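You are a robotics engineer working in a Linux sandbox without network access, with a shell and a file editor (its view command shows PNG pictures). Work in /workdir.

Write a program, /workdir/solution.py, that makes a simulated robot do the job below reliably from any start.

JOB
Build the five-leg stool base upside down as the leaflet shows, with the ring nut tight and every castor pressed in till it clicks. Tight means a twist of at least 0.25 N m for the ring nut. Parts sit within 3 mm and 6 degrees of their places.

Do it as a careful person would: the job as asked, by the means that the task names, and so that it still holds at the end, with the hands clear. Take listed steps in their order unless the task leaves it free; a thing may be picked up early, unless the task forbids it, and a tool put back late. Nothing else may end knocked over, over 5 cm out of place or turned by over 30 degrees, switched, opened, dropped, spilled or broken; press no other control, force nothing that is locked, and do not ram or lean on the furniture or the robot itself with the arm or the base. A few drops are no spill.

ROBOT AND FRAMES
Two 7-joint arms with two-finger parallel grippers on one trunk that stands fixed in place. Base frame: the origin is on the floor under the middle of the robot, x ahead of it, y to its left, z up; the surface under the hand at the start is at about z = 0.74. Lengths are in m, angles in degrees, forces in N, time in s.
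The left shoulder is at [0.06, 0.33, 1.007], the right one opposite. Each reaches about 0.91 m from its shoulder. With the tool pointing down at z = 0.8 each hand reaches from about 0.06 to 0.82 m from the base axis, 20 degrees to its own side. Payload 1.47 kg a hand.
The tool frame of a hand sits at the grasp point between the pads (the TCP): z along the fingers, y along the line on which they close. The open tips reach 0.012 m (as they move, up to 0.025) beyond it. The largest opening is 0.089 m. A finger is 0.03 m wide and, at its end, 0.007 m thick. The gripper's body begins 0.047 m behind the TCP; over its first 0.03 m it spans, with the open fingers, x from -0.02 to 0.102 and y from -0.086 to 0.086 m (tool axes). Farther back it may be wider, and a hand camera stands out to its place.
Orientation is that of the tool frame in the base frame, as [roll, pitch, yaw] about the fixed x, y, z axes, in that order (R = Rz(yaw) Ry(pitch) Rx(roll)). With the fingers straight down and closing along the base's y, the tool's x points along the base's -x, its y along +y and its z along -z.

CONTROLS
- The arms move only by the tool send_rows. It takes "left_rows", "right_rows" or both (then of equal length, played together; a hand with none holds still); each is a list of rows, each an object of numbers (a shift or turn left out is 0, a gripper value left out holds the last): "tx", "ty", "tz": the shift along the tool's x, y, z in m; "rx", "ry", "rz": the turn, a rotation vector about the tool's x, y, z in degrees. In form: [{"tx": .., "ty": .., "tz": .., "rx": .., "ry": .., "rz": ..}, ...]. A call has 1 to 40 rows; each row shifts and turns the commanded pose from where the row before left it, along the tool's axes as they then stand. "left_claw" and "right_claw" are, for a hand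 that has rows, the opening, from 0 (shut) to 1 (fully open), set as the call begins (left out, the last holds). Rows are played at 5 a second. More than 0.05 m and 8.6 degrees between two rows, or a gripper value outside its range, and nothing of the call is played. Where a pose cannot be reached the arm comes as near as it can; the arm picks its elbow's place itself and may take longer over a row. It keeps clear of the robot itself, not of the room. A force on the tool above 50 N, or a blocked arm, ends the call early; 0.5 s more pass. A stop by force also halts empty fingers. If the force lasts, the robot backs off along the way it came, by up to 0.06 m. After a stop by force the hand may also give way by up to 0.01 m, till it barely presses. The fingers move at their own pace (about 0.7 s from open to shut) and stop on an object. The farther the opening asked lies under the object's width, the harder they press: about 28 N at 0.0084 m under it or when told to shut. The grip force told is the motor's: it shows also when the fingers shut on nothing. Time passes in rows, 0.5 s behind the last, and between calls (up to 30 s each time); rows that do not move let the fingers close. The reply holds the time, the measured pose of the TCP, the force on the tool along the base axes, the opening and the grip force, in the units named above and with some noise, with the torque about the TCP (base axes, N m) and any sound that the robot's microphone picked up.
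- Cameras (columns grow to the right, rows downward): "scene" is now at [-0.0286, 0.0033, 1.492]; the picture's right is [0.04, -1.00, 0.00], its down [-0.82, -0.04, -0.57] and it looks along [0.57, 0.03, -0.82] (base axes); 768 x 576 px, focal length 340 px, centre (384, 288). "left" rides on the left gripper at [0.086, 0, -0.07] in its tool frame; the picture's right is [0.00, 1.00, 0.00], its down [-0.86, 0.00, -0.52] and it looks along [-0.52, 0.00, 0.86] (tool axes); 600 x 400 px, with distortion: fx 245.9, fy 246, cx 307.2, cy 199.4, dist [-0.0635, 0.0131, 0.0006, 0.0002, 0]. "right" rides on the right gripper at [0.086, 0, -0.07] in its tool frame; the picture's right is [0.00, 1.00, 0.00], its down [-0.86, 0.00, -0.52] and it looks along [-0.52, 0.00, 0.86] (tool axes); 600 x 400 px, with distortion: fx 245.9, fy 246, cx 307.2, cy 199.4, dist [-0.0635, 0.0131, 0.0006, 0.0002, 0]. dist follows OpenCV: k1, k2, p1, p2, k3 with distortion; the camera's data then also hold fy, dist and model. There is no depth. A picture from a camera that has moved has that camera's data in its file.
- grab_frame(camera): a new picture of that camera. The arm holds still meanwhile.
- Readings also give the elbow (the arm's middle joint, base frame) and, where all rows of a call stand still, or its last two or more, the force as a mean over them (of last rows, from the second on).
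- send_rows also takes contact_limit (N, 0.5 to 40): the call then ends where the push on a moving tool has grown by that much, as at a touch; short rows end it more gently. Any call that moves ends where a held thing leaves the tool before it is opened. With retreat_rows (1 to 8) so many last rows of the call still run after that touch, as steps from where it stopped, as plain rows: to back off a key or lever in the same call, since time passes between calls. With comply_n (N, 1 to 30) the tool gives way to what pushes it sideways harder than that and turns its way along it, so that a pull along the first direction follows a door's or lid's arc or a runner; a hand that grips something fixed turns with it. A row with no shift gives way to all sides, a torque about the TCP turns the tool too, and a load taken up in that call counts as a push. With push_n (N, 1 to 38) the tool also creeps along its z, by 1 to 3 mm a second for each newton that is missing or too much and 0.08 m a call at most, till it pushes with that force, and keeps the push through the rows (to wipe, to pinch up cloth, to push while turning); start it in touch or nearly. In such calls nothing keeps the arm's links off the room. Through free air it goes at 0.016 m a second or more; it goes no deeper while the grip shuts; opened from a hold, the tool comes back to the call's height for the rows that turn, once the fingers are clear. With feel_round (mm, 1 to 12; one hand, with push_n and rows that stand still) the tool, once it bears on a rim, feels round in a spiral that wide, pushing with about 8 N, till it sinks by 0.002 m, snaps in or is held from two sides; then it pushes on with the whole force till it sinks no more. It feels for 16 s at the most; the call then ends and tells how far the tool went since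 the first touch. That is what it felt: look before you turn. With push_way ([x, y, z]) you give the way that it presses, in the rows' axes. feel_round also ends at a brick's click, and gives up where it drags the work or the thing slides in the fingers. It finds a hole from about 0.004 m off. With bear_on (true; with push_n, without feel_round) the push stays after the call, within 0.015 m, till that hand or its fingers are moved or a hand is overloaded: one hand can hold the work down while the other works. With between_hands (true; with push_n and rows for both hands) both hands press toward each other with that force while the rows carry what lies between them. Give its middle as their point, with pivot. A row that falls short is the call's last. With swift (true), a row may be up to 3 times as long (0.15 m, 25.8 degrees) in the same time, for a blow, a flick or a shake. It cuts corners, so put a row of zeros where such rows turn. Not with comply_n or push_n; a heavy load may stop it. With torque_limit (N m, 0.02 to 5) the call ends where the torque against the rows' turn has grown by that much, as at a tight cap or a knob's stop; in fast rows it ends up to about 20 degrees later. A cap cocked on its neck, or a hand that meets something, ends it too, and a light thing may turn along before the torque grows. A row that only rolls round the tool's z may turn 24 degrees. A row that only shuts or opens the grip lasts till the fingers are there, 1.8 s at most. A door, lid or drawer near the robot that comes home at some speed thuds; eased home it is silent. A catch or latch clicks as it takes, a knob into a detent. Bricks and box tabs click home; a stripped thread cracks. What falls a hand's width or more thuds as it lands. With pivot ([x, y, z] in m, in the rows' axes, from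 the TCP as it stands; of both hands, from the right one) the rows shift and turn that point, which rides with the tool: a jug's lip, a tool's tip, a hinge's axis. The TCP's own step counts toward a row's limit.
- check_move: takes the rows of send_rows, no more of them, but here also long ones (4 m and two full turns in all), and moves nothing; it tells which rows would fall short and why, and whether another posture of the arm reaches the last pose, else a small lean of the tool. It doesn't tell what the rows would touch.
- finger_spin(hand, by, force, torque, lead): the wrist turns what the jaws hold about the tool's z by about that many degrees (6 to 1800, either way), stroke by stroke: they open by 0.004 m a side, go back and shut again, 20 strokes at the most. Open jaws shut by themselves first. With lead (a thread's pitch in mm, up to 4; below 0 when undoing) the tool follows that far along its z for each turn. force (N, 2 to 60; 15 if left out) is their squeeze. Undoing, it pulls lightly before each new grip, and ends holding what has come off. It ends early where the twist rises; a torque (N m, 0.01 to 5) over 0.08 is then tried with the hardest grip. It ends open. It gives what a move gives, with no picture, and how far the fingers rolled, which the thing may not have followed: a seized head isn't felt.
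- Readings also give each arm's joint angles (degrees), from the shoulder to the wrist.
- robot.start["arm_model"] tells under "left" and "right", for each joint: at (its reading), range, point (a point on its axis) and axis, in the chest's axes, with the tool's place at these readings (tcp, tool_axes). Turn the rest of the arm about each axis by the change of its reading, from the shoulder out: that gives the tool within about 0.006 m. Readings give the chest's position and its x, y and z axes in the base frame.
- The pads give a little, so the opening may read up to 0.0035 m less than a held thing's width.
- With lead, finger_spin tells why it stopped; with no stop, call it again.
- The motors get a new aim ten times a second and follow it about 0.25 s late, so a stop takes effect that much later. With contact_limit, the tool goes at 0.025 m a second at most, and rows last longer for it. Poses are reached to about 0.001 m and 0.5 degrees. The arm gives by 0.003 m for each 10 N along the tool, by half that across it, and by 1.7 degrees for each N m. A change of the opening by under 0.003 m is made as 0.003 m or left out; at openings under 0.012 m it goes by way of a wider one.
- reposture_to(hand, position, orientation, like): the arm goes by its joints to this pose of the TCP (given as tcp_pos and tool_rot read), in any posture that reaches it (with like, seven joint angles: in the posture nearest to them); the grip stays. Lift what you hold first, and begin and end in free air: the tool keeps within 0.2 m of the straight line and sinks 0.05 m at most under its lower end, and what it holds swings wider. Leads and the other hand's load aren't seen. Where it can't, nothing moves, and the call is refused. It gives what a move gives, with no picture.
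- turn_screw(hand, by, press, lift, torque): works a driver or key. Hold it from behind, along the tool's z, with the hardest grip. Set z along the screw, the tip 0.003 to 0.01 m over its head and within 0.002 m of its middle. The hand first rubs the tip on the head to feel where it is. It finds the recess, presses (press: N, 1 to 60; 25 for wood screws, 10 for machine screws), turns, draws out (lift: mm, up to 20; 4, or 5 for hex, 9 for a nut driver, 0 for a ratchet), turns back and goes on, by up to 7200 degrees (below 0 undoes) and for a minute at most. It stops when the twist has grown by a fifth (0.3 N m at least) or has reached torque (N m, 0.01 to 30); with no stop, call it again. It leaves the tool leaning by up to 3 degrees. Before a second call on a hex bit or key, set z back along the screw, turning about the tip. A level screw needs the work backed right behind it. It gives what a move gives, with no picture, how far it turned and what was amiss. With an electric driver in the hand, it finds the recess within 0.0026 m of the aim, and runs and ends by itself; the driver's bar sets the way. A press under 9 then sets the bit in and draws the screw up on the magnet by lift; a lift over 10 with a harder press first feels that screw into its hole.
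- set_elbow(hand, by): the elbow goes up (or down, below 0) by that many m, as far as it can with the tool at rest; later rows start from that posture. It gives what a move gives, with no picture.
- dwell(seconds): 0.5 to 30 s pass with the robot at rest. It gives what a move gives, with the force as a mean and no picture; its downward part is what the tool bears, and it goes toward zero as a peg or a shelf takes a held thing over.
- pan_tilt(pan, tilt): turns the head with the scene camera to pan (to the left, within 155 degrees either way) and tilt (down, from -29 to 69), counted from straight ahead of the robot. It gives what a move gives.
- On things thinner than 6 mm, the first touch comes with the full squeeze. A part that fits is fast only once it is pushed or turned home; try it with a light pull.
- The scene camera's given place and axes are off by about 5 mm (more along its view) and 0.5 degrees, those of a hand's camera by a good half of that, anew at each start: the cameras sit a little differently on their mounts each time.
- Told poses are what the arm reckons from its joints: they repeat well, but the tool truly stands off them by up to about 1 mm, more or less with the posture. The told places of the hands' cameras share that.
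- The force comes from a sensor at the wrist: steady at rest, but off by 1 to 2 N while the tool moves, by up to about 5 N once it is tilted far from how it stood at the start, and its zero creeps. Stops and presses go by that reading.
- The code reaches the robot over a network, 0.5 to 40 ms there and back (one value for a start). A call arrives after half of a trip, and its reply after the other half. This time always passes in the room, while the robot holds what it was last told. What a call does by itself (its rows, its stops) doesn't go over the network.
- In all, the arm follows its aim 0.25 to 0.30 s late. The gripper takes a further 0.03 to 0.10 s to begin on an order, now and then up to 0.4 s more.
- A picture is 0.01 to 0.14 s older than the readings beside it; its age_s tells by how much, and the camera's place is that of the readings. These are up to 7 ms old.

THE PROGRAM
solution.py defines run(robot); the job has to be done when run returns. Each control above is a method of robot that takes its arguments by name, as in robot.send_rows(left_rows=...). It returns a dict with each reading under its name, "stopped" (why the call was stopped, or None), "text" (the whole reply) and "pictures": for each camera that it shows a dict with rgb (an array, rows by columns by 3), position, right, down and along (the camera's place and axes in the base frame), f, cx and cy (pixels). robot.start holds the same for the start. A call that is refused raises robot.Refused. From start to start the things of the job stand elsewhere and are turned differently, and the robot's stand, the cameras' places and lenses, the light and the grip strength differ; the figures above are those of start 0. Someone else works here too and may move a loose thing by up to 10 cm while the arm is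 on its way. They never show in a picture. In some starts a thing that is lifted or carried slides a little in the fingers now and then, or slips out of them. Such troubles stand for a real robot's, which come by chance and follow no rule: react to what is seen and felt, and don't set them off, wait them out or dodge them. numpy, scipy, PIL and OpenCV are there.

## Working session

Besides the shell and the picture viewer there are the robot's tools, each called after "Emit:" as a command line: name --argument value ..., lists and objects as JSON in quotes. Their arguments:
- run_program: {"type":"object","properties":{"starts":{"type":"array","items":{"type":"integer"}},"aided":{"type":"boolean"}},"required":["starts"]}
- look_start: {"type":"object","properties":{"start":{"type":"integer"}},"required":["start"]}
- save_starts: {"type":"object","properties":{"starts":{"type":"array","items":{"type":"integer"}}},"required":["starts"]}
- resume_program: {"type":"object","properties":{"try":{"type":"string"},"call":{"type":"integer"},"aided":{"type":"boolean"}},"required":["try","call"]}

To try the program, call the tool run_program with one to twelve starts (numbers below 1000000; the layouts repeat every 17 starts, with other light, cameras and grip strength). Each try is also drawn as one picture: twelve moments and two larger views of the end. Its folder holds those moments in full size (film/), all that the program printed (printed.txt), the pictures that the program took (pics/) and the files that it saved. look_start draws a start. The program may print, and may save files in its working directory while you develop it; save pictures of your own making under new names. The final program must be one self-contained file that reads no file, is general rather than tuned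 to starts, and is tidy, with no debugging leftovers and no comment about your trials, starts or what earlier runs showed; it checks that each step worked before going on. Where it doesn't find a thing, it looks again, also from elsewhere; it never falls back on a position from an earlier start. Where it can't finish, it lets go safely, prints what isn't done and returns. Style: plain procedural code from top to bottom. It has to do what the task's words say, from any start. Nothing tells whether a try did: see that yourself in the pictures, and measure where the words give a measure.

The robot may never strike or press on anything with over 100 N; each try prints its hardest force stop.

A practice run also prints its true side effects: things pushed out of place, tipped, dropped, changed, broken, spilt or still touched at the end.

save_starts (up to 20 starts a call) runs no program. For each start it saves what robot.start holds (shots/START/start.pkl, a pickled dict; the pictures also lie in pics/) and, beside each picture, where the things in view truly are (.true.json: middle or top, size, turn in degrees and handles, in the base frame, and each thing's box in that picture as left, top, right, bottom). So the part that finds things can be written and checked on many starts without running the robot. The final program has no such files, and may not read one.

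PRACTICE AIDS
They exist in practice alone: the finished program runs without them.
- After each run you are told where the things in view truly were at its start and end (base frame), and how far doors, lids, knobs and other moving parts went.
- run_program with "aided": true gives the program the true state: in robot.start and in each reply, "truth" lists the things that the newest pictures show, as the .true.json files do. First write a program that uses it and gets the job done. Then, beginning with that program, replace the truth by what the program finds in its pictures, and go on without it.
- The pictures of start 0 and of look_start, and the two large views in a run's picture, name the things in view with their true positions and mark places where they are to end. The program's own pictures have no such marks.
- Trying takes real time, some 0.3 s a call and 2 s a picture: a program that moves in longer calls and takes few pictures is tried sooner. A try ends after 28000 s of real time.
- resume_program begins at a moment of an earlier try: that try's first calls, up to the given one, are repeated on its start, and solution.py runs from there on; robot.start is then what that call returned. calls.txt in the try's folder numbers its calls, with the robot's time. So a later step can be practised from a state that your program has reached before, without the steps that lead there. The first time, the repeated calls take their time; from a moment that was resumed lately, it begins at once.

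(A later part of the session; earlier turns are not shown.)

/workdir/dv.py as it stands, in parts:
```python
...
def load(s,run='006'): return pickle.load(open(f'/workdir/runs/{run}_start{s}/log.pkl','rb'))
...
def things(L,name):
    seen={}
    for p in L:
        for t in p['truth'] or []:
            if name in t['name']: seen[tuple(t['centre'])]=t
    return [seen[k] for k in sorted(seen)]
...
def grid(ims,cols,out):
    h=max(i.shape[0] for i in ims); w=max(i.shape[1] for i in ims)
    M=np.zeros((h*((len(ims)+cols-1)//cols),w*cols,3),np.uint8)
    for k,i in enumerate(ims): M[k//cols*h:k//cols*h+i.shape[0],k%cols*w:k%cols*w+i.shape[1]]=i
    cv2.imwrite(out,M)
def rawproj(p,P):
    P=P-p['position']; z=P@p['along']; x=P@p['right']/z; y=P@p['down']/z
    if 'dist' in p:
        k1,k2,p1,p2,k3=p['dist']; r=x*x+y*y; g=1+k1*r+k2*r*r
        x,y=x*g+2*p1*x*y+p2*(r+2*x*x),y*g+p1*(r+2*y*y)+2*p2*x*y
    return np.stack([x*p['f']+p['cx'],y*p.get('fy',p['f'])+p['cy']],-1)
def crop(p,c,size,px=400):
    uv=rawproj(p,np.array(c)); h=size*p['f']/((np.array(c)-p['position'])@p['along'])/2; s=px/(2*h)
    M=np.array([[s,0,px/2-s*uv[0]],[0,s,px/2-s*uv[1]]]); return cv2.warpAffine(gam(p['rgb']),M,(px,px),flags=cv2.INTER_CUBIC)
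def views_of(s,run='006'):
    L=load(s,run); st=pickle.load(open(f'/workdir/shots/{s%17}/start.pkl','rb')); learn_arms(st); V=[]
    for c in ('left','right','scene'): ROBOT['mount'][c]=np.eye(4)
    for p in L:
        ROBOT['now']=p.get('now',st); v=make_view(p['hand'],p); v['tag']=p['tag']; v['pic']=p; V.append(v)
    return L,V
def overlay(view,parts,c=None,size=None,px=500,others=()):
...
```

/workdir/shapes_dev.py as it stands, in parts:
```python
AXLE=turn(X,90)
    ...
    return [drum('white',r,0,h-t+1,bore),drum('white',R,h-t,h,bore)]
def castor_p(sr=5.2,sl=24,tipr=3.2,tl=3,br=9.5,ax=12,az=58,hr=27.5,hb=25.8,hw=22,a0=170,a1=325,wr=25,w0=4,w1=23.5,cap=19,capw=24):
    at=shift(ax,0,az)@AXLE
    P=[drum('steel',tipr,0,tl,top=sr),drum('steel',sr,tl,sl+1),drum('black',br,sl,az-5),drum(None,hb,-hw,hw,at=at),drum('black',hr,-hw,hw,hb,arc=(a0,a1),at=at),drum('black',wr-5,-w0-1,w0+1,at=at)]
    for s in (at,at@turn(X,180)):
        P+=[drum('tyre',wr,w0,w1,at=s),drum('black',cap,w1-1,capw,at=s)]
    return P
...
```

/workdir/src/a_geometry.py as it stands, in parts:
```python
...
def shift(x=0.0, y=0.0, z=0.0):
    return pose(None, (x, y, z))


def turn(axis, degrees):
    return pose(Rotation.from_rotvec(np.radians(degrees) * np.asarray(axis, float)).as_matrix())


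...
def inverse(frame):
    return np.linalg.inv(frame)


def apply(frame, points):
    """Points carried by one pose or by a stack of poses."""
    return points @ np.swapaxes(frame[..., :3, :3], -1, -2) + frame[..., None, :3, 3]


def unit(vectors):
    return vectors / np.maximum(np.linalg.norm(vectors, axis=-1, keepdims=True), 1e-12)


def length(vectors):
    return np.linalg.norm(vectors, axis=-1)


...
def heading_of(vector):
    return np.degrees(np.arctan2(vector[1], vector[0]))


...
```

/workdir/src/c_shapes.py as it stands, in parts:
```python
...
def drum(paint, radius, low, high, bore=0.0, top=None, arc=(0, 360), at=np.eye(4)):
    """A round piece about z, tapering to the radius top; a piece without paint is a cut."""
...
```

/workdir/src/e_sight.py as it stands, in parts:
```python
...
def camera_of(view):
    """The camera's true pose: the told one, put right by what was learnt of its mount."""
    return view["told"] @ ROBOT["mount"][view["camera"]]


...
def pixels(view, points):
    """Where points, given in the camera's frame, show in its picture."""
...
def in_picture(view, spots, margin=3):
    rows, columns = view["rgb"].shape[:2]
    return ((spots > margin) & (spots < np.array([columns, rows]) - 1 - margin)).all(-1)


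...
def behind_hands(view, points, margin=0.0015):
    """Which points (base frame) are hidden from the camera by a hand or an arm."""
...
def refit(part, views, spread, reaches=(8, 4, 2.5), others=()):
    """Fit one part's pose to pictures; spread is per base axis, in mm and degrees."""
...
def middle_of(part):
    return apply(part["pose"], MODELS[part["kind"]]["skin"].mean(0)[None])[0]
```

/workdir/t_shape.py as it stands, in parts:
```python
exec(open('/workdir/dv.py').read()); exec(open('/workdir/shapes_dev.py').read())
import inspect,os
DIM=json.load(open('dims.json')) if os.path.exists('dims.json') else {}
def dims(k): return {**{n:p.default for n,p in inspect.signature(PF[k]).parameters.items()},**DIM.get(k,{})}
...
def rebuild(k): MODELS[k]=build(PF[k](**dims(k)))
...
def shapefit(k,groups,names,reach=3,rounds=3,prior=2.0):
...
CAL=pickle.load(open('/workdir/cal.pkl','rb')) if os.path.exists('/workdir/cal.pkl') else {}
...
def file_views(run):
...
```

View /workdir/v/a.png

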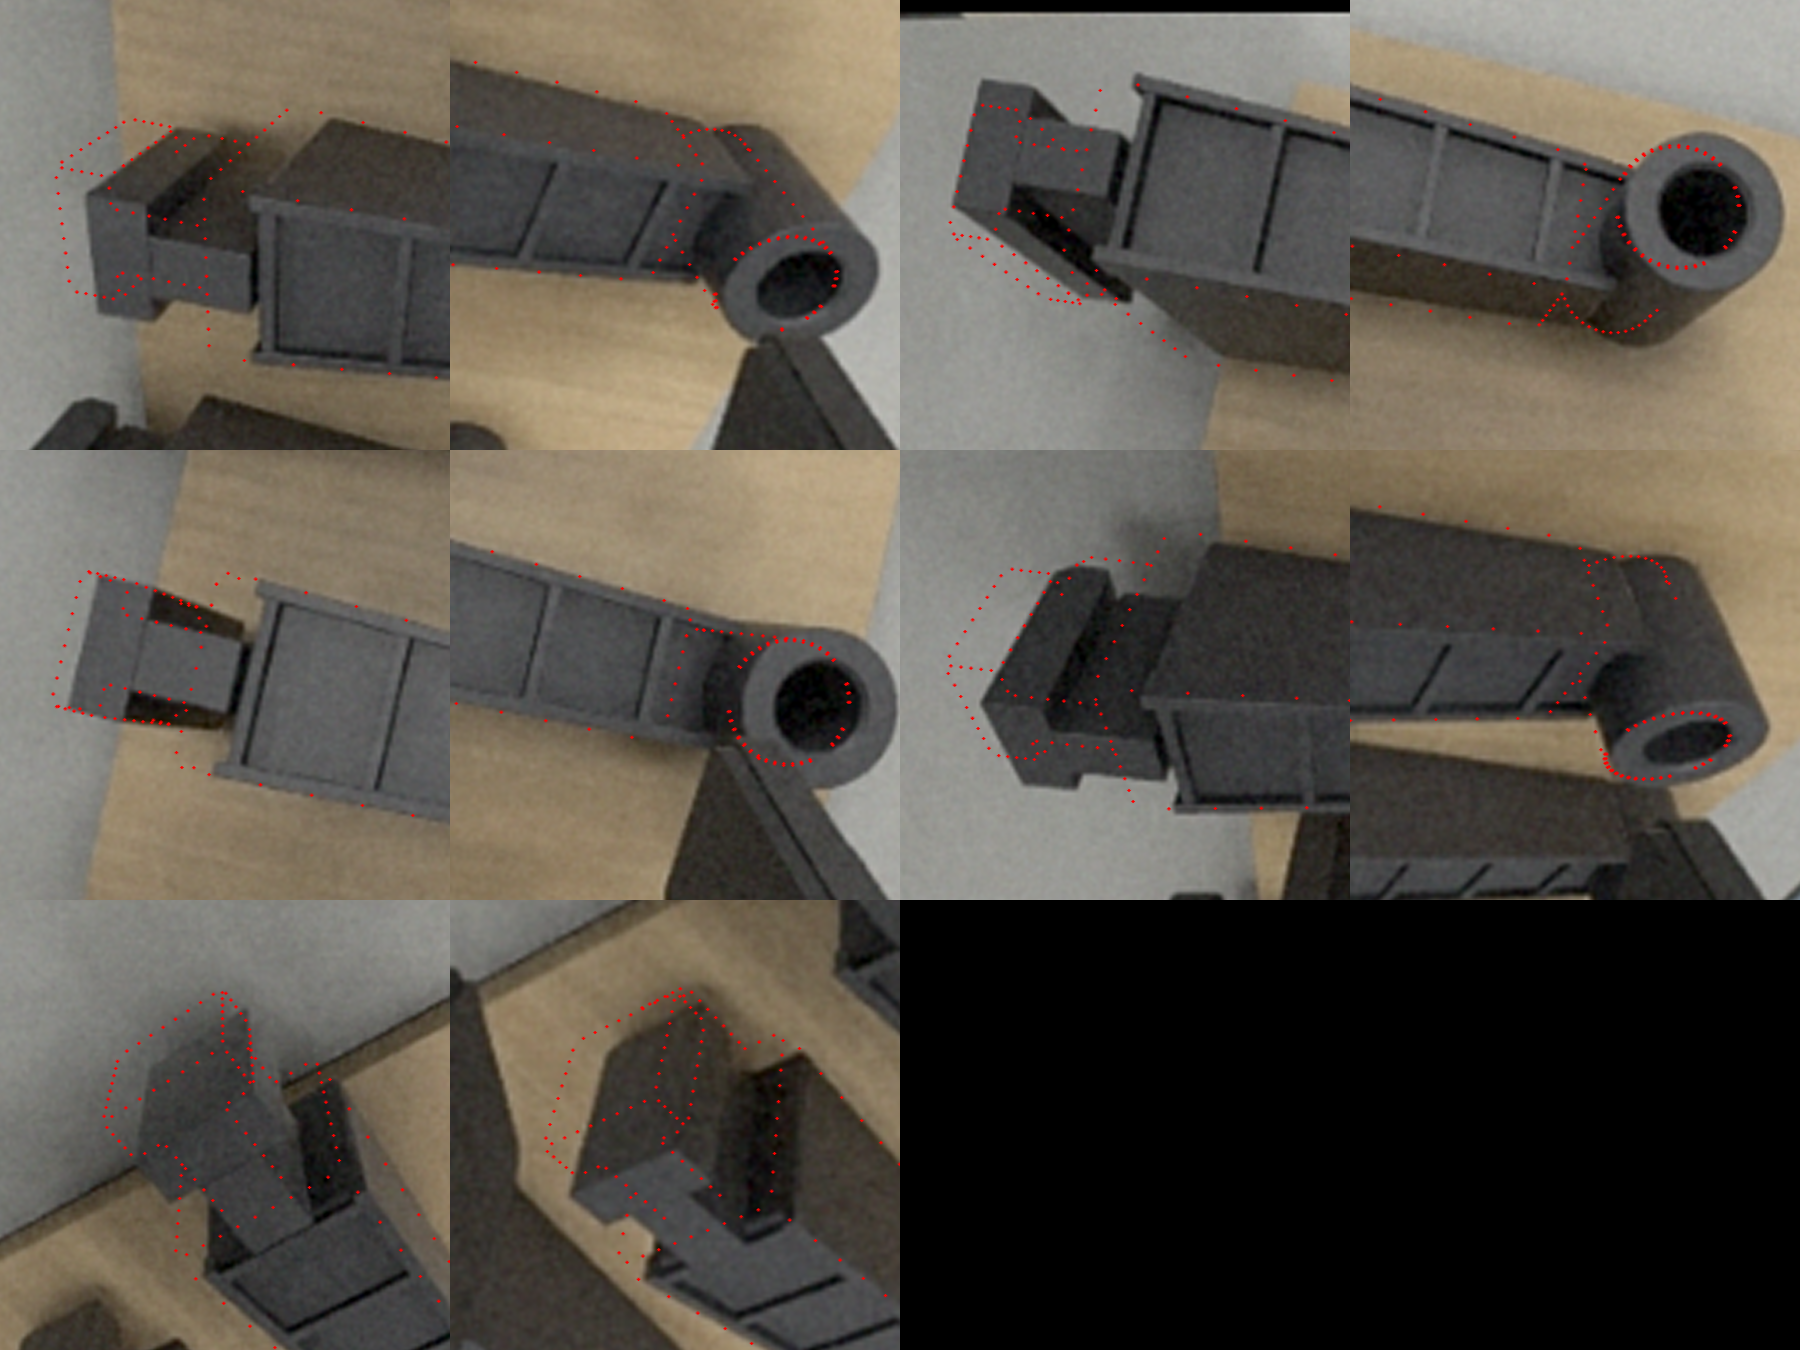

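```bash
cd /workdir && cat >> t_shape.py <<'E'
def ray_of(v,uv):
    K=np.array([[v['focus'][0],0,v['centre'][0]],[0,v['focus'][1],v['centre'][1]],[0,0,1]])
    x=cv2.undistortPoints(np.array([[uv]],float),K,np.array(v['lens'],float))[0,0]; C=camera_of(v); return C[:3,3],unit(C[:3,:3]@[*x,1])
def tri(*obs):
    A=0;b=0;R=[ray_of(v,uv) for v,uv in obs]
    for o,d in R: M=np.eye(3)-np.outer(d,d); A=A+M; b=b+M@o
    p=np.linalg.solve(A,b); return p,max(length(np.cross(p-o,d)) for o,d in R)
E
cat > t1.py <<'E'
exec(open('t_shape.py').read())
V={v['name']:v for v in file_views('003_start0')}; ROBOT['mount']=CAL[0][1]
T=inverse(shift(0.405,0.54,0.752)@turn(Z,77)@shift(-0.1075))
a=lambda x,y:(V['014'],(x/2+20-.25,y/2-.25)); b=lambda x,y:(V['017'],((x-920)/2+60-.25,y/2-.25))
for n,p,q in (('socket',(831,455),(1704,467)),('head',(259,328),(1103,289)),('head',(266,396),(1087,361)),('root',(352,330),(1196,290)),('root',(355,422),(1170,399)),('headin',(293,335),(1135,294)),('neck',(352,362),(1185,323)),('neck',(352,393),(1177,362)),('tip',(806,409),(1658,419))):
    x,e=tri(a(*p),b(*q)); print(n,np.round(apply(T,x[None])[0]*1000,1),round(e*1000,1))
E
python t1.py
```

```text
socket [204.6   0.   36.3] 0.2
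head [ 0.4 11.2 45.2] 0.5
head [  1.8 -12.3  47.2] 0.2
root [30.1 17.3 45.9] 0.2
root [ 30.1 -18.   44.9] 0.3
headin [11.7 11.8 46.4] 0.3
neck [30.   6.4 46.6] 0.2
neck [29.5 -6.1 45.2] 0.1
tip [190.2  12.9  28. ] 0.4
```

```bash
cd /workdir && cat > t1.py <<'E'
exec(open('t_shape.py').read())
DIM['leg']=dict(hx=11,head=12,hh=45.5,neck=6.3,root=29,w0=18,w1=12,h0=45,h1=27,end=194,sx=203,sr=14,sh=36,sb=8.3,hlow=7,nlow=9)
V={v['name']:v for v in file_views('003_start0')}; ROBOT['mount']=CAL[0][1]; rebuild('leg')
L,VS=views_of(0); ROBOT['mount']=CAL[0][1]
Vs=[V[n] for n in ('014','017','019','021')]+[v for v in VS if v['tag']=='survey' and v['camera']=='left']
legs=[]
for t in things(L,'leg'):
    c=[refit({'kind':'leg','pose':shift(*t['centre'][:2],0.752)@turn(Z,t['yaw']+a)@shift(-0.1075)},Vs,[1,1,.2,.1,.1,.5],(3,2.5)) for a in (0,180)]
    print(t['yaw'],[round(x['share'],2) for x in c]); legs.append(max(c,key=lambda x:x['share']))
for l in legs: l['others']=[o for o in legs if o is not l]
G=[(l,Vs,CAL[0][1],[1,1,.1,.05,.05,1]) for l in legs]
shapefit('leg',G,['hx','head','hh','neck','root','w0','w1','h0','h1','sx','sr','sh','sb','hlow','nlow'],reach=2.5,rounds=4,prior=1)
for l,t in zip(legs,things(L,'leg')): print(np.round(apply(l['pose'],np.array([[.1075,0,.023]]))[0]-t['centre'],4),round(heading_of(l['pose'][:3,0]),1),t['yaw'])
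P=lambda l,x: apply(l['pose'],np.array([[x,0,.025]]))[0]
grid([overlay(V[n],[legs[k]],P(legs[k],x),0.09,400) for n,k in (('014',1),('017',0),('019',0)) for x in (0.025,0.19)]+[overlay(V['021'],[legs[k]],P(legs[k],0.02),0.09,400) for k in (0,1)],4,'v/a.png')
E
python t1.py
```

```text
80.0 [0.14, 0.14]
77.0 [0.24, 0.15]
71.0 [0.25, 0.14]
77.0 [0.27, 0.16]
-107.0 [0.28, 0.18]
leg share 0.23 rms 0.55 {'hx': 11.24, 'head': 12.34, 'hh': 45.33, 'neck': 6.65, 'root': 28.75, 'w0': 18.02, 'w1': 13.47, 'h0': 44.65, 'h1': 24.25, 'sx': 201.81, 'sr': 13.96, 'sh': 37.62, 'sb': 9.15, 'hlow': 7.92, 'nlow': 7.33}
leg share 0.24 rms 0.54 {'hx': 10.89, 'head': 12.35, 'hh': 45.37, 'neck': 6.6, 'root': 28.83, 'w0': 18.09, 'w1': 13.93, 'h0': 44.71, 'h1': 23.71, 'sx': 200.65, 'sr': 13.78, 'sh': 38.48, 'sb': 9.58, 'hlow': 8.58, 'nlow': 7.14}
leg share 0.25 rms 0.54 {'hx': 10.26, 'head': 12.42, 'hh': 45.54, 'neck': 6.58, 'root': 29.34, 'w0': 18.17, 'w1': 13.98, 'h0': 44.89, 'h1': 23.54, 'sx': 199.87, 'sr': 13.65, 'sh': 38.86, 'sb': 9.77, 'hlow': 8.47, 'nlow': 6.99}
leg share 0.25 rms 0.54 {'hx': 9.96, 'head': 12.46, 'hh': 45.61, 'neck': 6.58, 'root': 29.59, 'w0': 18.33, 'w1': 13.8, 'h0': 44.93, 'h1': 23.58, 'sx': 199.18, 'sr': 13.5, 'sh': 39.22, 'sb': 9.9, 'hlow': 8.55, 'nlow': 6.93}
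[ 0.0002  0.003  -0.0011] 79.5 80.0
[-0.0035 -0.0034  0.0011] 76.5 77.0
[ 0.0005  0.0029 -0.0008] 71.1 71.0
[ 0.0013 -0.0034 -0.    ] 76.6 77.0
[-0.0029 -0.0037 -0.0005] -105.8 -107.0
```

View /workdir/v/a.png

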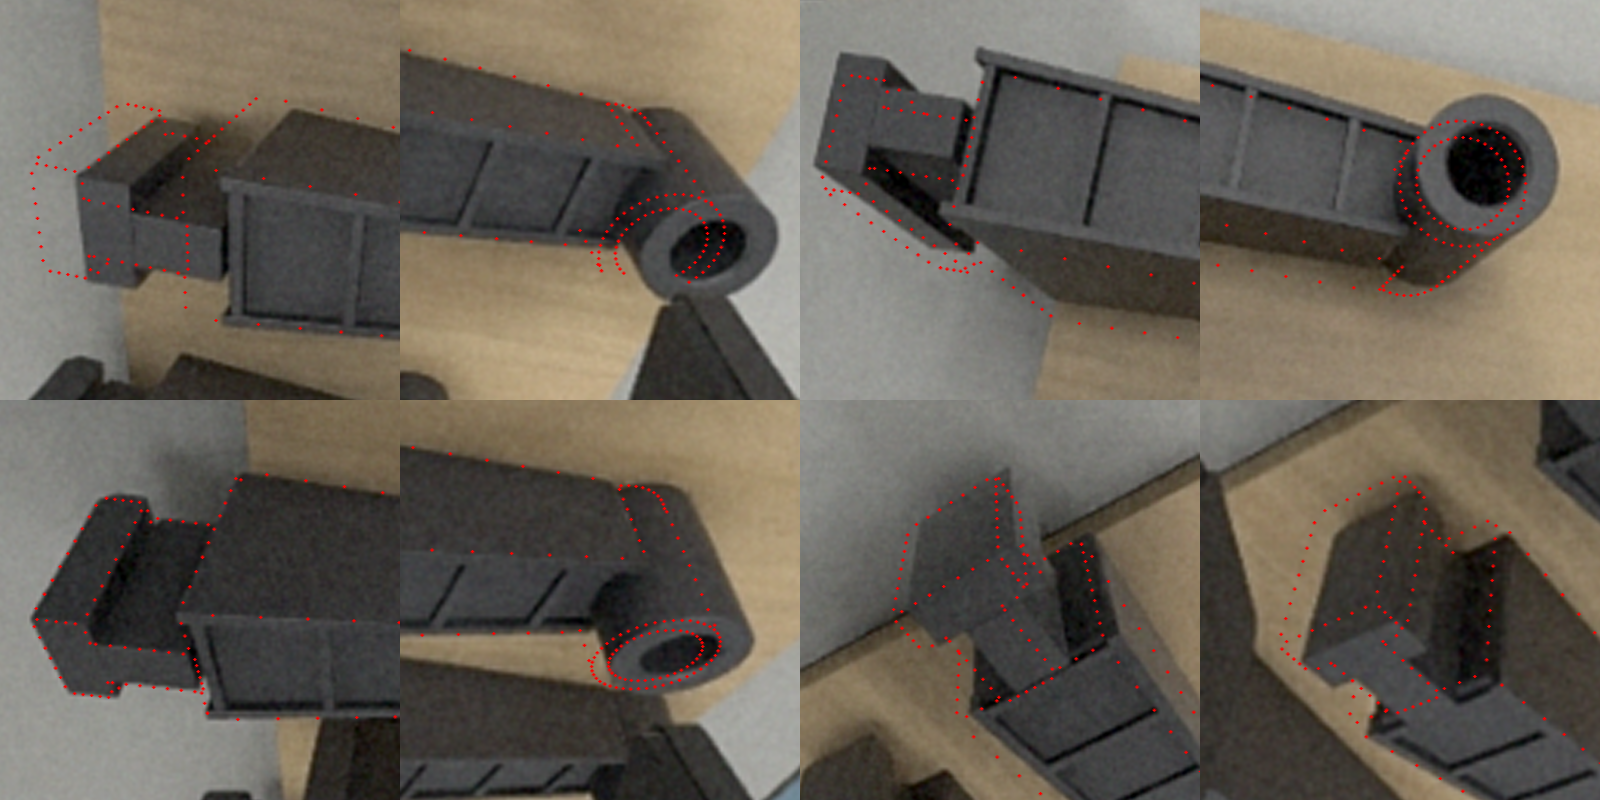

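```bash
cd /workdir && sed -i "s/    for c in ('left','right','scene'): ROBOT\['mount'\]\[c\]=np.eye(4)/    ROBOT['mount']={c:np.eye(4) for c in ('left','right','scene')}/" dv.py && python t1.py
```

```text
80.0 [0.42, 0.13]
77.0 [0.46, 0.16]
71.0 [0.44, 0.18]
77.0 [0.43, 0.2]
-107.0 [0.44, 0.21]
leg share 0.45 rms 0.52 {'hx': 10.58, 'head': 12.4, 'hh': 45.66, 'neck': 6.54, 'root': 28.67, 'w0': 17.72, 'w1': 12.88, 'h0': 44.72, 'h1': 25.21, 'sx': 202.44, 'sr': 14.7, 'sh': 38.62, 'sb': 8.3, 'hlow': 8.49, 'nlow': 7.42}
leg share 0.48 rms 0.52 {'hx': 10.6, 'head': 12.42, 'hh': 45.54, 'neck': 6.52, 'root': 28.64, 'w0': 17.82, 'w1': 12.92, 'h0': 44.87, 'h1': 24.99, 'sx': 202.4, 'sr': 14.92, 'sh': 39.38, 'sb': 8.32, 'hlow': 8.62, 'nlow': 6.97}
leg share 0.48 rms 0.51 {'hx': 10.6, 'head': 12.42, 'hh': 45.43, 'neck': 6.52, 'root': 28.71, 'w0': 17.86, 'w1': 12.93, 'h0': 44.87, 'h1': 24.84, 'sx': 202.42, 'sr': 14.93, 'sh': 39.22, 'sb': 8.33, 'hlow': 8.54, 'nlow': 6.81}
leg share 0.48 rms 0.51 {'hx': 10.6, 'head': 12.43, 'hh': 45.33, 'neck': 6.51, 'root': 28.75, 'w0': 17.89, 'w1': 12.94, 'h0': 44.79, 'h1': 24.75, 'sx': 202.43, 'sr': 14.93, 'sh': 39.09, 'sb': 8.33, 'hlow': 8.44, 'nlow': 6.77}
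[-0.0012 -0.0002  0.0014] 79.5 80.0
[0.0005 0.0005 0.0008] 77.0 77.0
[ 0.0007 -0.0004  0.0006] 71.6 71.0
[0.0011 0.0001 0.0004] 77.1 77.0
[0.0016 0.0007 0.    ] -106.9 -107.0
```

View /workdir/v/a.png

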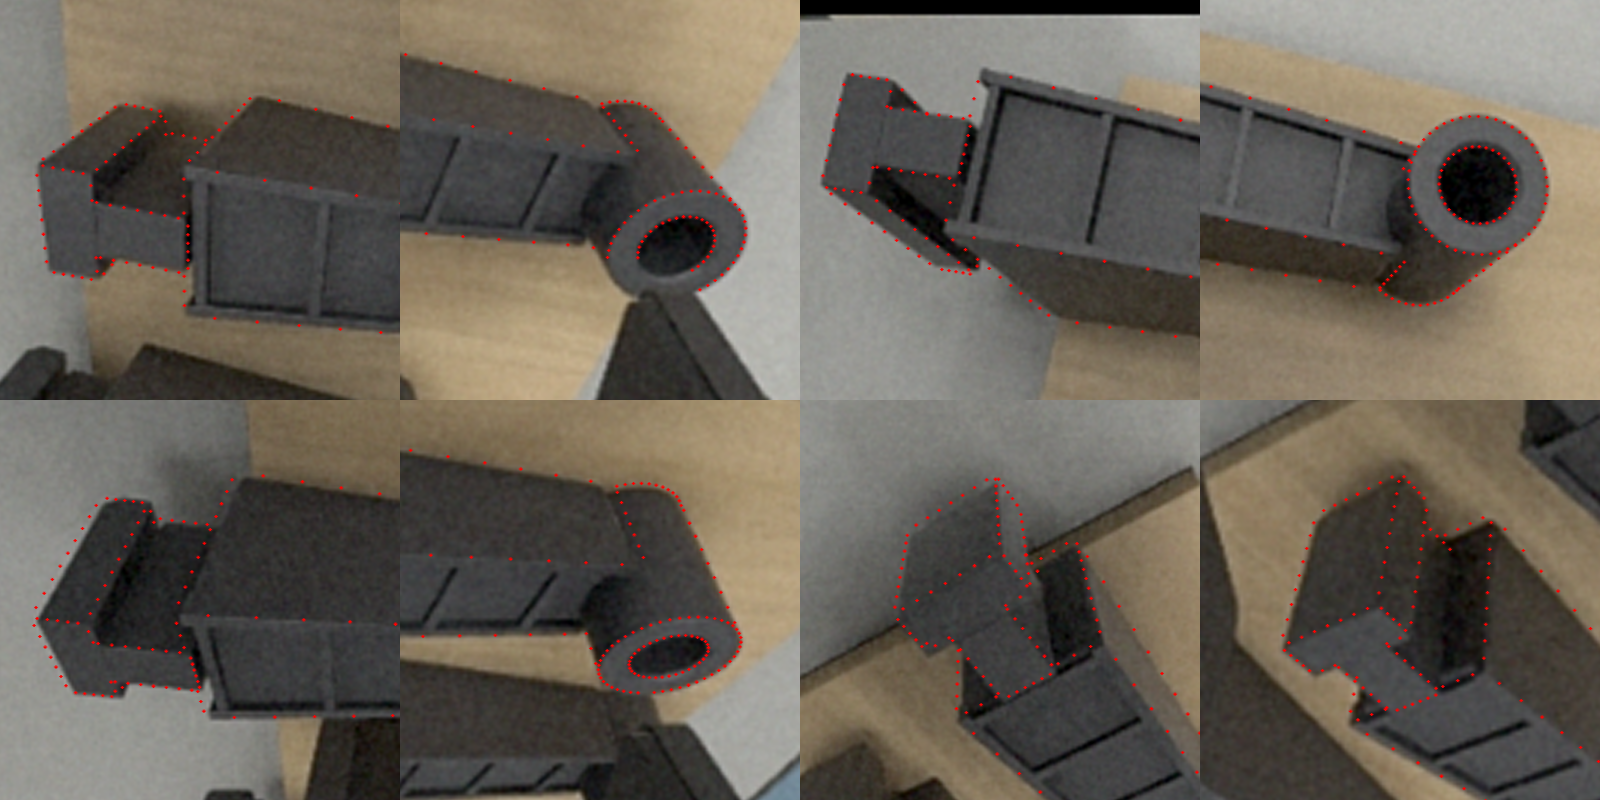

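```bash
cd /workdir && cat > t1.py <<'E'
exec(open('t_shape.py').read())
V3=[v for v in file_views('003_start0') if v['camera']=='right']; V5=[v for v in file_views('005_start0') if v['camera']=='right']
L,VS=views_of(0); ROBOT['mount']=dict(CAL[0][1]); Vs=V3+V5+[v for v in VS if v['tag']=='survey' and v['camera']=='right']
def best(c,n,V=Vs):
    sc=[]
    for v in V:
        l=apply(inverse(camera_of(v)),np.array([c]))[0]
        ok=in_picture(v,pixels(v,l),40) and l[2]>0 and not behind_hands(v,np.array([c]),0.01)[0]
        sc.append(length(l) if ok else 9)
    return [V[i] for i in np.argsort(sc)[:n] if sc[i]<9]
ims=[]
for k,name,names,size in (('plate','plate',['R','t','cr','h','bore'],0.13),('nut','nut',['R','h','bore'],0.08),('insert','insert',['R','h','t','r','bore'],0.05)):
    rebuild(k); G=[]
    for t in things(L,name):
        p={'kind':k,'pose':shift(*t['centre'][:2],t['foot_top_z'][0])}; W=best(t['centre'],8); p=refit(p,W,[1,1,.2,.1,.1,.01],(3,2.5)); G.append((p,W,ROBOT['mount'],[1,1,.1,.05,.05,.01]))
    shapefit(k,G,names,reach=4,rounds=2); shapefit(k,G,names,reach=2.5,rounds=2)
    print([np.round(g[0]['pose'][:3,3]-t['centre'],4) for g,t in zip(G,things(L,name))])
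    g=G[min(1,len(G)-1)]; ims+=[overlay(v,[g[0]],middle_of(g[0]),size,400) for v in g[1][:8:2]]
grid(ims,4,'v/a.png')
E
python t1.py
```

```text
plate share 0.56 rms 0.48 {'R': 57.69, 't': 2.79, 'cr': 25.94, 'h': 14.6, 'bore': 19.85}
plate share 0.57 rms 0.47 {'R': 57.72, 't': 2.51, 'cr': 25.96, 'h': 14.34, 'bore': 19.87}
plate share 0.57 rms 0.47 {'R': 57.73, 't': 2.31, 'cr': 25.97, 'h': 14.12, 'bore': 19.85}
plate share 0.56 rms 0.47 {'R': 57.82, 't': 1.99, 'cr': 25.98, 'h': 13.88, 'bore': 19.85}
[array([-0.0004, -0.0005, -0.0049])]
nut share 0.53 rms 0.51 {'R': 27.93, 'h': 17.81, 'bore': 19.5}
nut share 0.56 rms 0.53 {'R': 28.21, 'h': 17.54, 'bore': 19.7}
nut share 0.56 rms 0.53 {'R': 28.23, 'h': 17.4, 'bore': 19.71}
nut share 0.57 rms 0.53 {'R': 28.25, 'h': 17.28, 'bore': 19.7}
[array([-0.0005, -0.0002, -0.0081])]
insert share 0.52 rms 0.50 {'R': 11.73, 'h': 31.18, 't': 5.6, 'r': 7.92, 'bore': 5.78}
insert share 0.53 rms 0.49 {'R': 11.72, 'h': 31.16, 't': 5.67, 'r': 7.91, 'bore': 5.78}
insert share 0.53 rms 0.49 {'R': 11.72, 'h': 31.12, 't': 5.66, 'r': 7.9, 'bore': 5.78}
insert share 0.53 rms 0.49 {'R': 11.72, 'h': 31.1, 't': 5.66, 'r': 7.93, 'bore': 5.78}
[array([-0.0008,  0.    , -0.0143]), array([-0.0014, -0.0002, -0.0149]), array([-0.0009, -0.0003, -0.0147]), array([ 0.0004, -0.0002, -0.0146]), array([ 0.0008, -0.0009, -0.0145])]
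```

View /workdir/v/a.png

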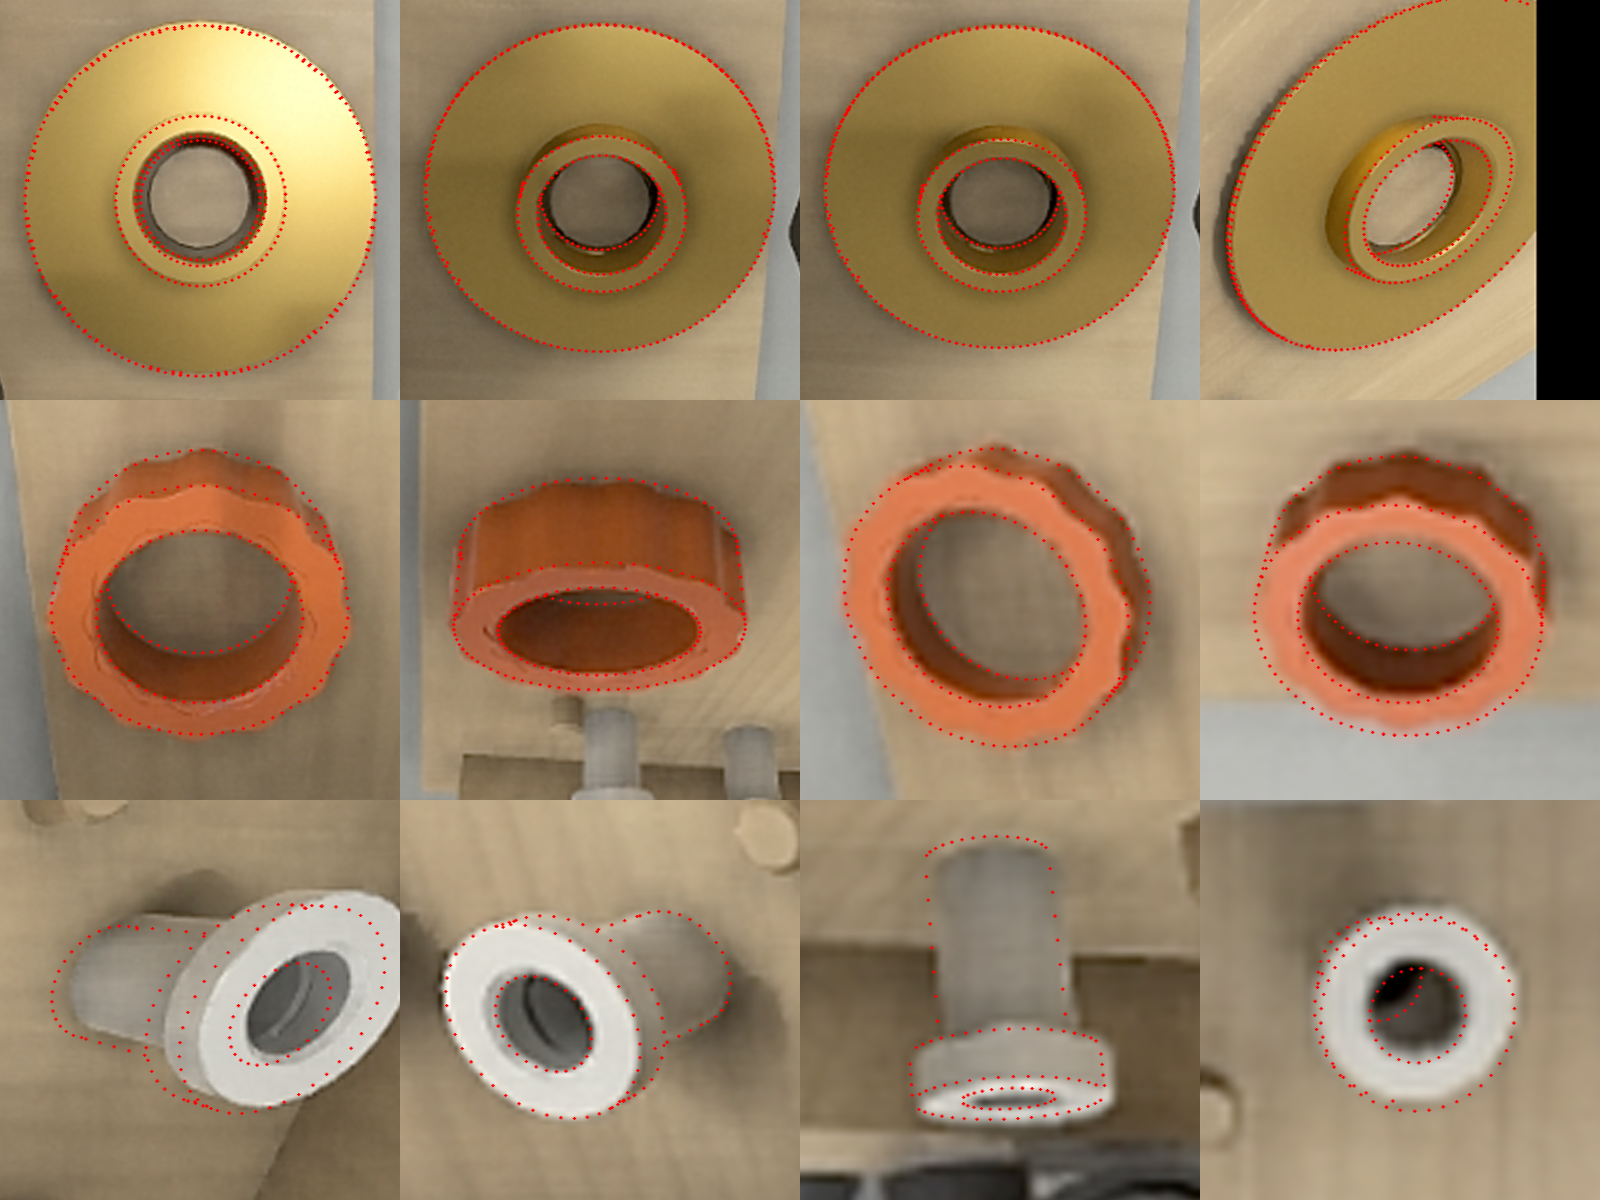

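```bash
cd /workdir && cat > t1.py <<'E'
exec(open('t_shape.py').read())
DIM['plate']=dict(R=57.5,t=4,cr=26,h=16,bore=19.85); DIM['nut']=dict(R=27.7,h=18,bore=19.6); DIM['insert']=dict(R=11.6,h=31,t=5.6,r=7.9,bore=5.8); json.dump(DIM,open('dims.json','w'))
V5=[v for v in file_views('005_start0') if v['camera']=='right']
L,VS=views_of(0); ROBOT['mount']=dict(CAL[0][1])
ims=[]
for c in ([0.389,-0.53,0.774],[0.405,-0.428,0.80]):
    sc=[]
    for v in V5:
        l=apply(inverse(camera_of(v)),np.array([c]))[0]
        ok=in_picture(v,pixels(v,l),50) and l[2]>0 and not behind_hands(v,np.array([c]),0.0)[0]
        sc.append(length(l) if ok else 9)
    for i in np.argsort(sc)[:4]: ims.append(cv2.putText(crop(V5[i]['pic'],c,0.12,400),V5[i]['name'],(5,20),0,.7,(0,0,255),2))
for s in (2,13):
    L=load(s)
    P=[p for p in L if 'castor' in p['tag']]; T=[t for t in things(L,'castor') if t['tilt']>5]; print(s,T,len(P))
    for p in P[:4]:
        t=min(T,key=lambda t:length(rawproj(p,np.array(t['centre']))-[300,200])); ims.append(crop(p,t['centre'],0.12,400))
grid(ims,4,'v/a.png')
E
python t1.py
```

```text
2 [{'name': 'grey castor', 'centre': [0.328, -0.343, 0.787], 'size': [0.055, 0.048, 0.083], 'yaw': -83.0, 'tilt': 122, 'foot_top_z': [0.742, 0.833]}, {'name': 'grey castor', 'centre': [0.413, -0.371, 0.791], 'size': [0.055, 0.048, 0.083], 'yaw': -87.0, 'tilt': 10, 'foot_top_z': [0.745, 0.837]}] 4
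13 [{'name': 'grey castor', 'centre': [0.411, -0.306, 0.776], 'size': [0.055, 0.048, 0.083], 'yaw': 135.0, 'tilt': 90, 'foot_top_z': [0.752, 0.8]}] 5
```

View /workdir/v/a.png

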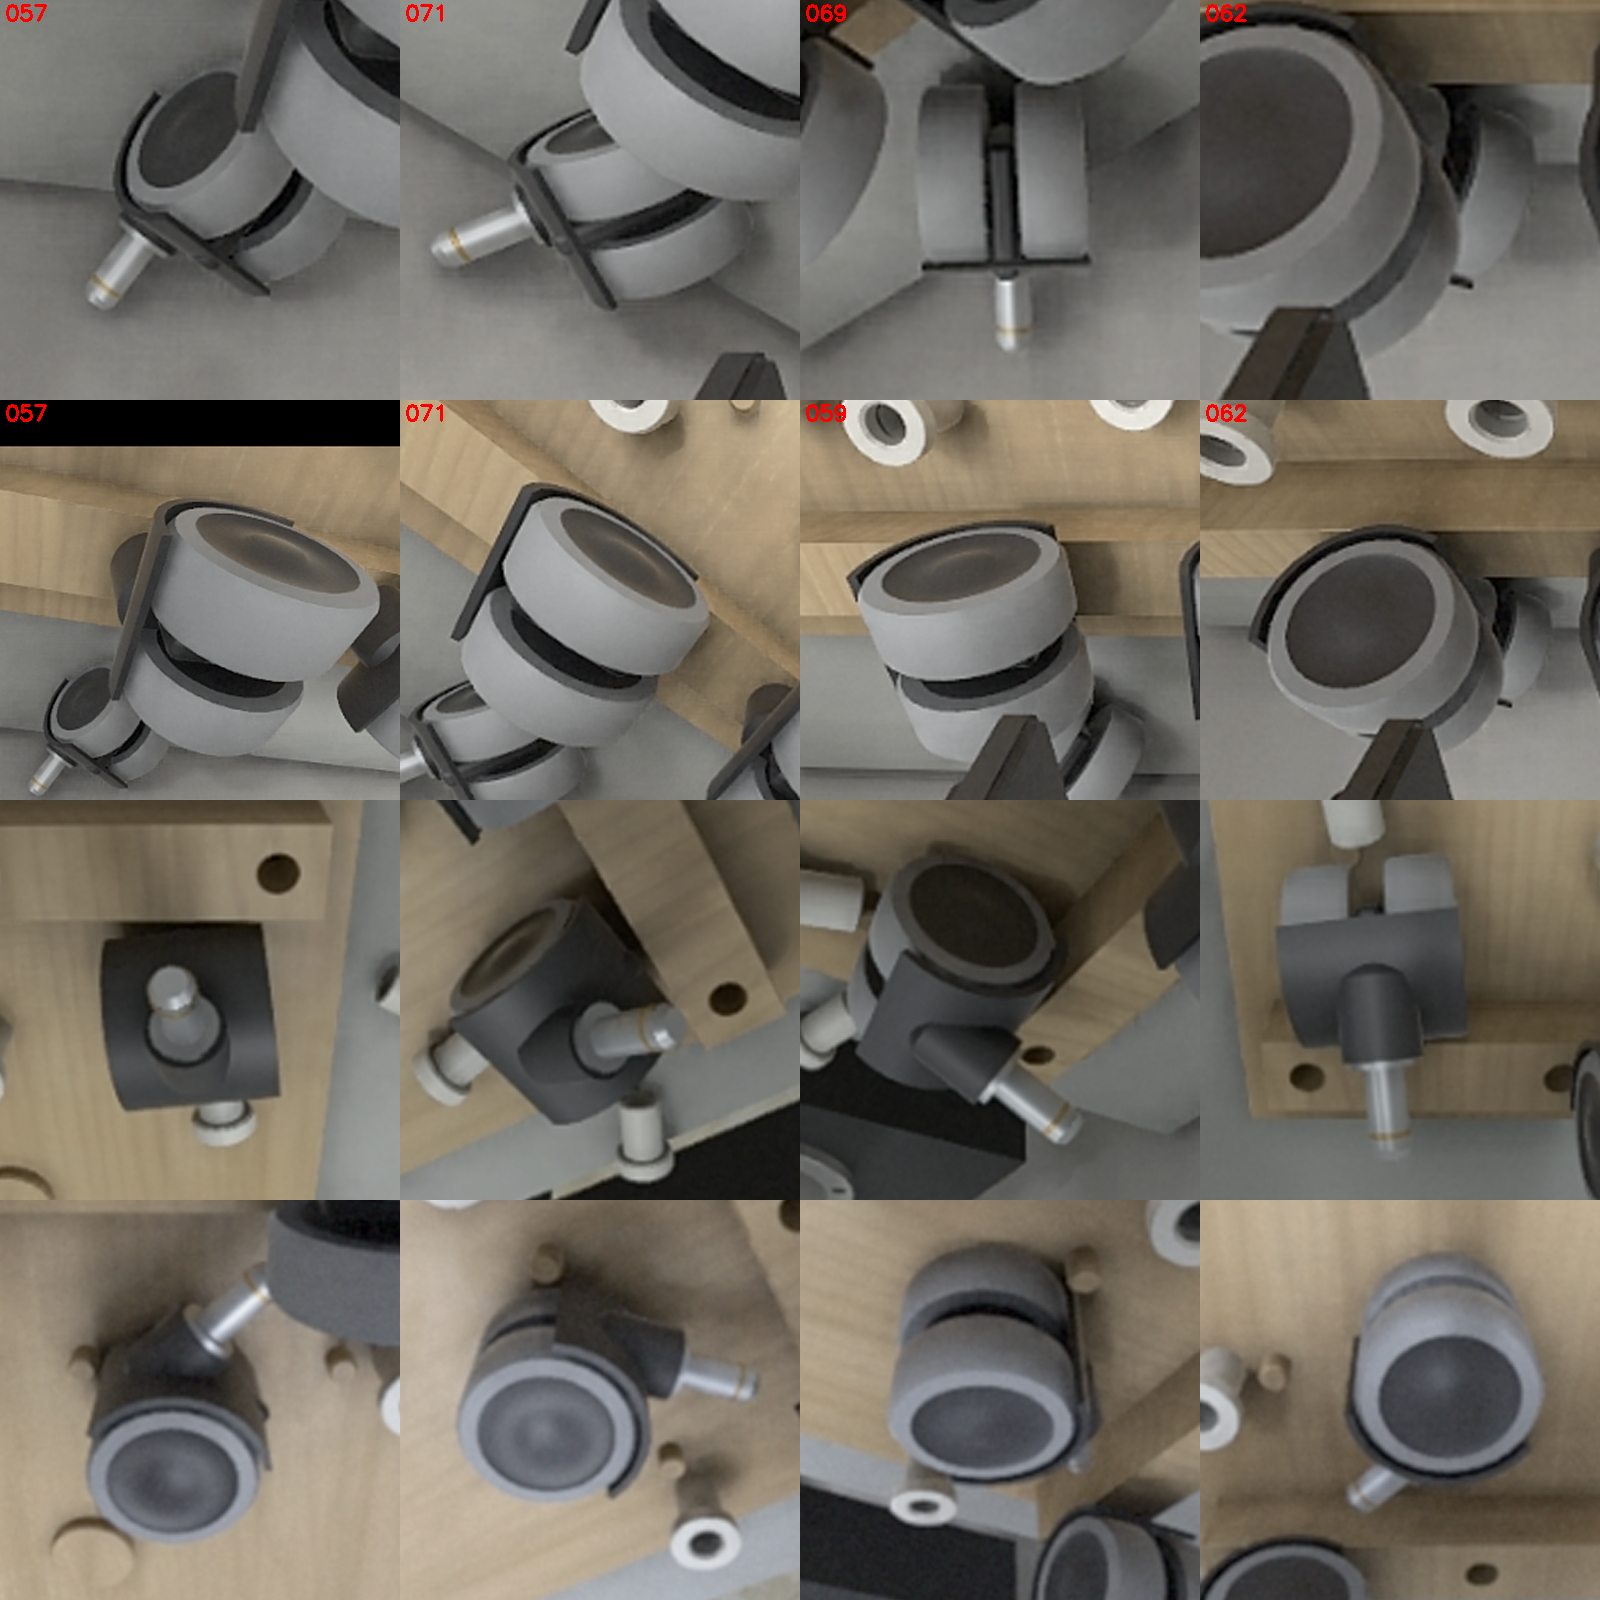

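```bash
cd /workdir && python - <<'E'
s=open('shapes_dev.py').read()
a=s.index('def castor_p'); b=s.index('PF=')
s=s[:a]+'''def castor_p(sr=5.3,sl=24,tipr=3.5,tl=2.5,br=9.5,br2=13,bl=26,ax=17,az=58,hr=28,hb=26,hw=22.5,a0=175,a1=325,wr=25,w0=4,w1=23,cap=19,wf=23.5):
    at=shift(ax,0,az)@AXLE
    P=[drum('steel',tipr,0,tl,top=sr),drum('steel',sr,tl,sl+1),drum('black',br,sl,sl+bl,top=br2),drum(None,hb,-hw,hw,at=at),drum('black',hr,-hw,hw,hb,arc=(a0,a1),at=at),drum('black',wr-5,-w0-1,w0+1,at=at)]
    for s in (at,at@turn(X,180)):
        P+=[drum('tyre',wr,w0,w1,at=s),drum('black',cap,w1-1,w1+0.8,at=s)]
    return P
'''+s[b:]
open('shapes_dev.py','w').write(s)
E
cat > t1.py <<'E'
exec(open('t_shape.py').read())
DIM.pop('castor',0); rebuild('castor'); G=[]; BC=np.array([0.016,0,0.0415])
def hyp(c,Rs,W):
    H=[refit({'kind':'castor','pose':shift(*c)@R@shift(*-BC)},W,[2,2,2,4,4,4],(6,3)) for R in Rs]
    H.sort(key=lambda h:-h['share']); print([round(h['share'],2) for h in H[:5]]); return refit(H[0],W,[2,2,2,4,4,4])
L,V=views_of(13); ROBOT['mount']=dict(CAL[13][1]); W=[v for v in V if 'castor' in v['tag']]
p=hyp([0.411,-0.306,0.776],[turn(Z,135+a)@turn(X,b) for a in (0,90,180,270) for b in (90,-90)],W); G.append((p,W,ROBOT['mount'],[1,1,1,2,2,2]))
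L,V=views_of(2); ROBOT['mount']=dict(CAL[2][1]); W=[v for v in V if 'castor' in v['tag']]
p=hyp([0.328,-0.343,0.787],[turn(Z,-83+a)@turn(Y,b) for a in (0,180) for b in (122,-122)],W); G.append((p,W,ROBOT['mount'],[1,1,1,2,2,2]))
V5=[v for v in file_views('005_start0') if v['name'] in ('057','071','069','059','062')]; ROBOT['mount']=dict(CAL[0][1])
p=hyp([0.405,-0.428,0.796],[turn(Z,a)@turn(Y,b) for a in (0,180) for b in (3,-3)],V5); G.append((p,V5,ROBOT['mount'],[1,1,1,2,2,2]))
q=hyp([0.389,-0.53,0.774],[turn(Z,49+a)@turn(Y,b) for a in (0,180) for b in (129,-129)],V5[::2]); q['others']=[p]; G.append((q,[v for v in V5 if v['name'] in ('057','071','069')],ROBOT['mount'],[1,1,1,2,2,2]))
N=['sr','sl','br','br2','ax','az','hr','hb','hw','a0','a1','wr','w0','w1','cap']
shapefit('castor',G,N,reach=6,rounds=3);shapefit('castor',G,N,reach=3,rounds=3)
ims=[]
for g in G:
    ROBOT['mount']=g[2]; print(np.round(g[0]['pose'][:3],3).tolist()); ims+=[overlay(v,[g[0]],middle_of(g[0]),0.12,400) for v in g[1][:3]]
grid(ims,4,'v/a.png')
E
time python t1.py
```

```text
[0.46, 0.38, 0.1, 0.09, 0.09]
[0.35, 0.26, 0.16, 0.15]
[0.44, 0.44, 0.37, 0.35]
[0.27, 0.23, 0.14, 0.11]
castor share 0.48 rms 0.45 {'sr': 5.49, 'sl': 25.44, 'br': 9.35, 'br2': 11.1, 'ax': 18.22, 'az': 59.03, 'hr': 28.29, 'hb': 23.78, 'hw': 23.6, 'a0': 170.6, 'a1': 312.42, 'wr': 23.85, 'w0': 4.84, 'w1': 23.2, 'cap': 18.9}
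castor share 0.52 rms 0.43 {'sr': 5.48, 'sl': 26.23, 'br': 9.66, 'br2': 11.55, 'ax': 18.38, 'az': 59.16, 'hr': 28.67, 'hb': 23.77, 'hw': 23.47, 'a0': 171.26, 'a1': 312.36, 'wr': 23.92, 'w0': 4.84, 'w1': 23.06, 'cap': 18.91}
castor share 0.52 rms 0.43 {'sr': 5.46, 'sl': 26.29, 'br': 9.93, 'br2': 11.32, 'ax': 18.61, 'az': 59.15, 'hr': 28.67, 'hb': 23.78, 'hw': 23.49, 'a0': 171.07, 'a1': 312.25, 'wr': 23.91, 'w0': 4.84, 'w1': 23.07, 'cap': 18.91}
castor share 0.53 rms 0.42 {'sr': 5.48, 'sl': 26.52, 'br': 10.59, 'br2': 10.85, 'ax': 18.93, 'az': 59.03, 'hr': 28.64, 'hb': 23.79, 'hw': 23.52, 'a0': 170.47, 'a1': 311.73, 'wr': 23.85, 'w0': 4.84, 'w1': 23.11, 'cap': 18.91}
castor share 0.53 rms 0.42 {'sr': 5.48, 'sl': 26.42, 'br': 10.63, 'br2': 10.74, 'ax': 19.08, 'az': 58.94, 'hr': 28.66, 'hb': 23.79, 'hw': 23.41, 'a0': 170.31, 'a1': 311.6, 'wr': 23.91, 'w0': 4.85, 'w1': 23.07, 'cap': 18.9}
castor share 0.53 rms 0.42 {'sr': 5.48, 'sl': 26.47, 'br': 10.62, 'br2': 10.65, 'ax': 19.21, 'az': 58.92, 'hr': 28.65, 'hb': 23.79, 'hw': 23.51, 'a0': 170.17, 'a1': 311.4, 'wr': 23.86, 'w0': 4.85, 'w1': 23.11, 'cap': 18.9}
[[-0.705, -0.007, 0.709, 0.393], [0.709, -0.009, 0.705, -0.347], [0.001, 1.0, 0.011, 0.776]]
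[[0.065, -0.993, -0.103, 0.33], [-0.532, -0.122, 0.838, -0.37], [-0.844, 0.0, -0.536, 0.825]]
[[0.998, -0.009, 0.063, 0.385], [0.009, 1.0, 0.004, -0.429], [-0.063, -0.003, 0.998, 0.756]]
[[0.331, 0.751, 0.572, 0.358], [0.376, -0.66, 0.65, -0.566], [0.865, -0.0, -0.501, 0.778]]
real	0m5.760s
user	0m6.368s
sys	0m0.315s
```

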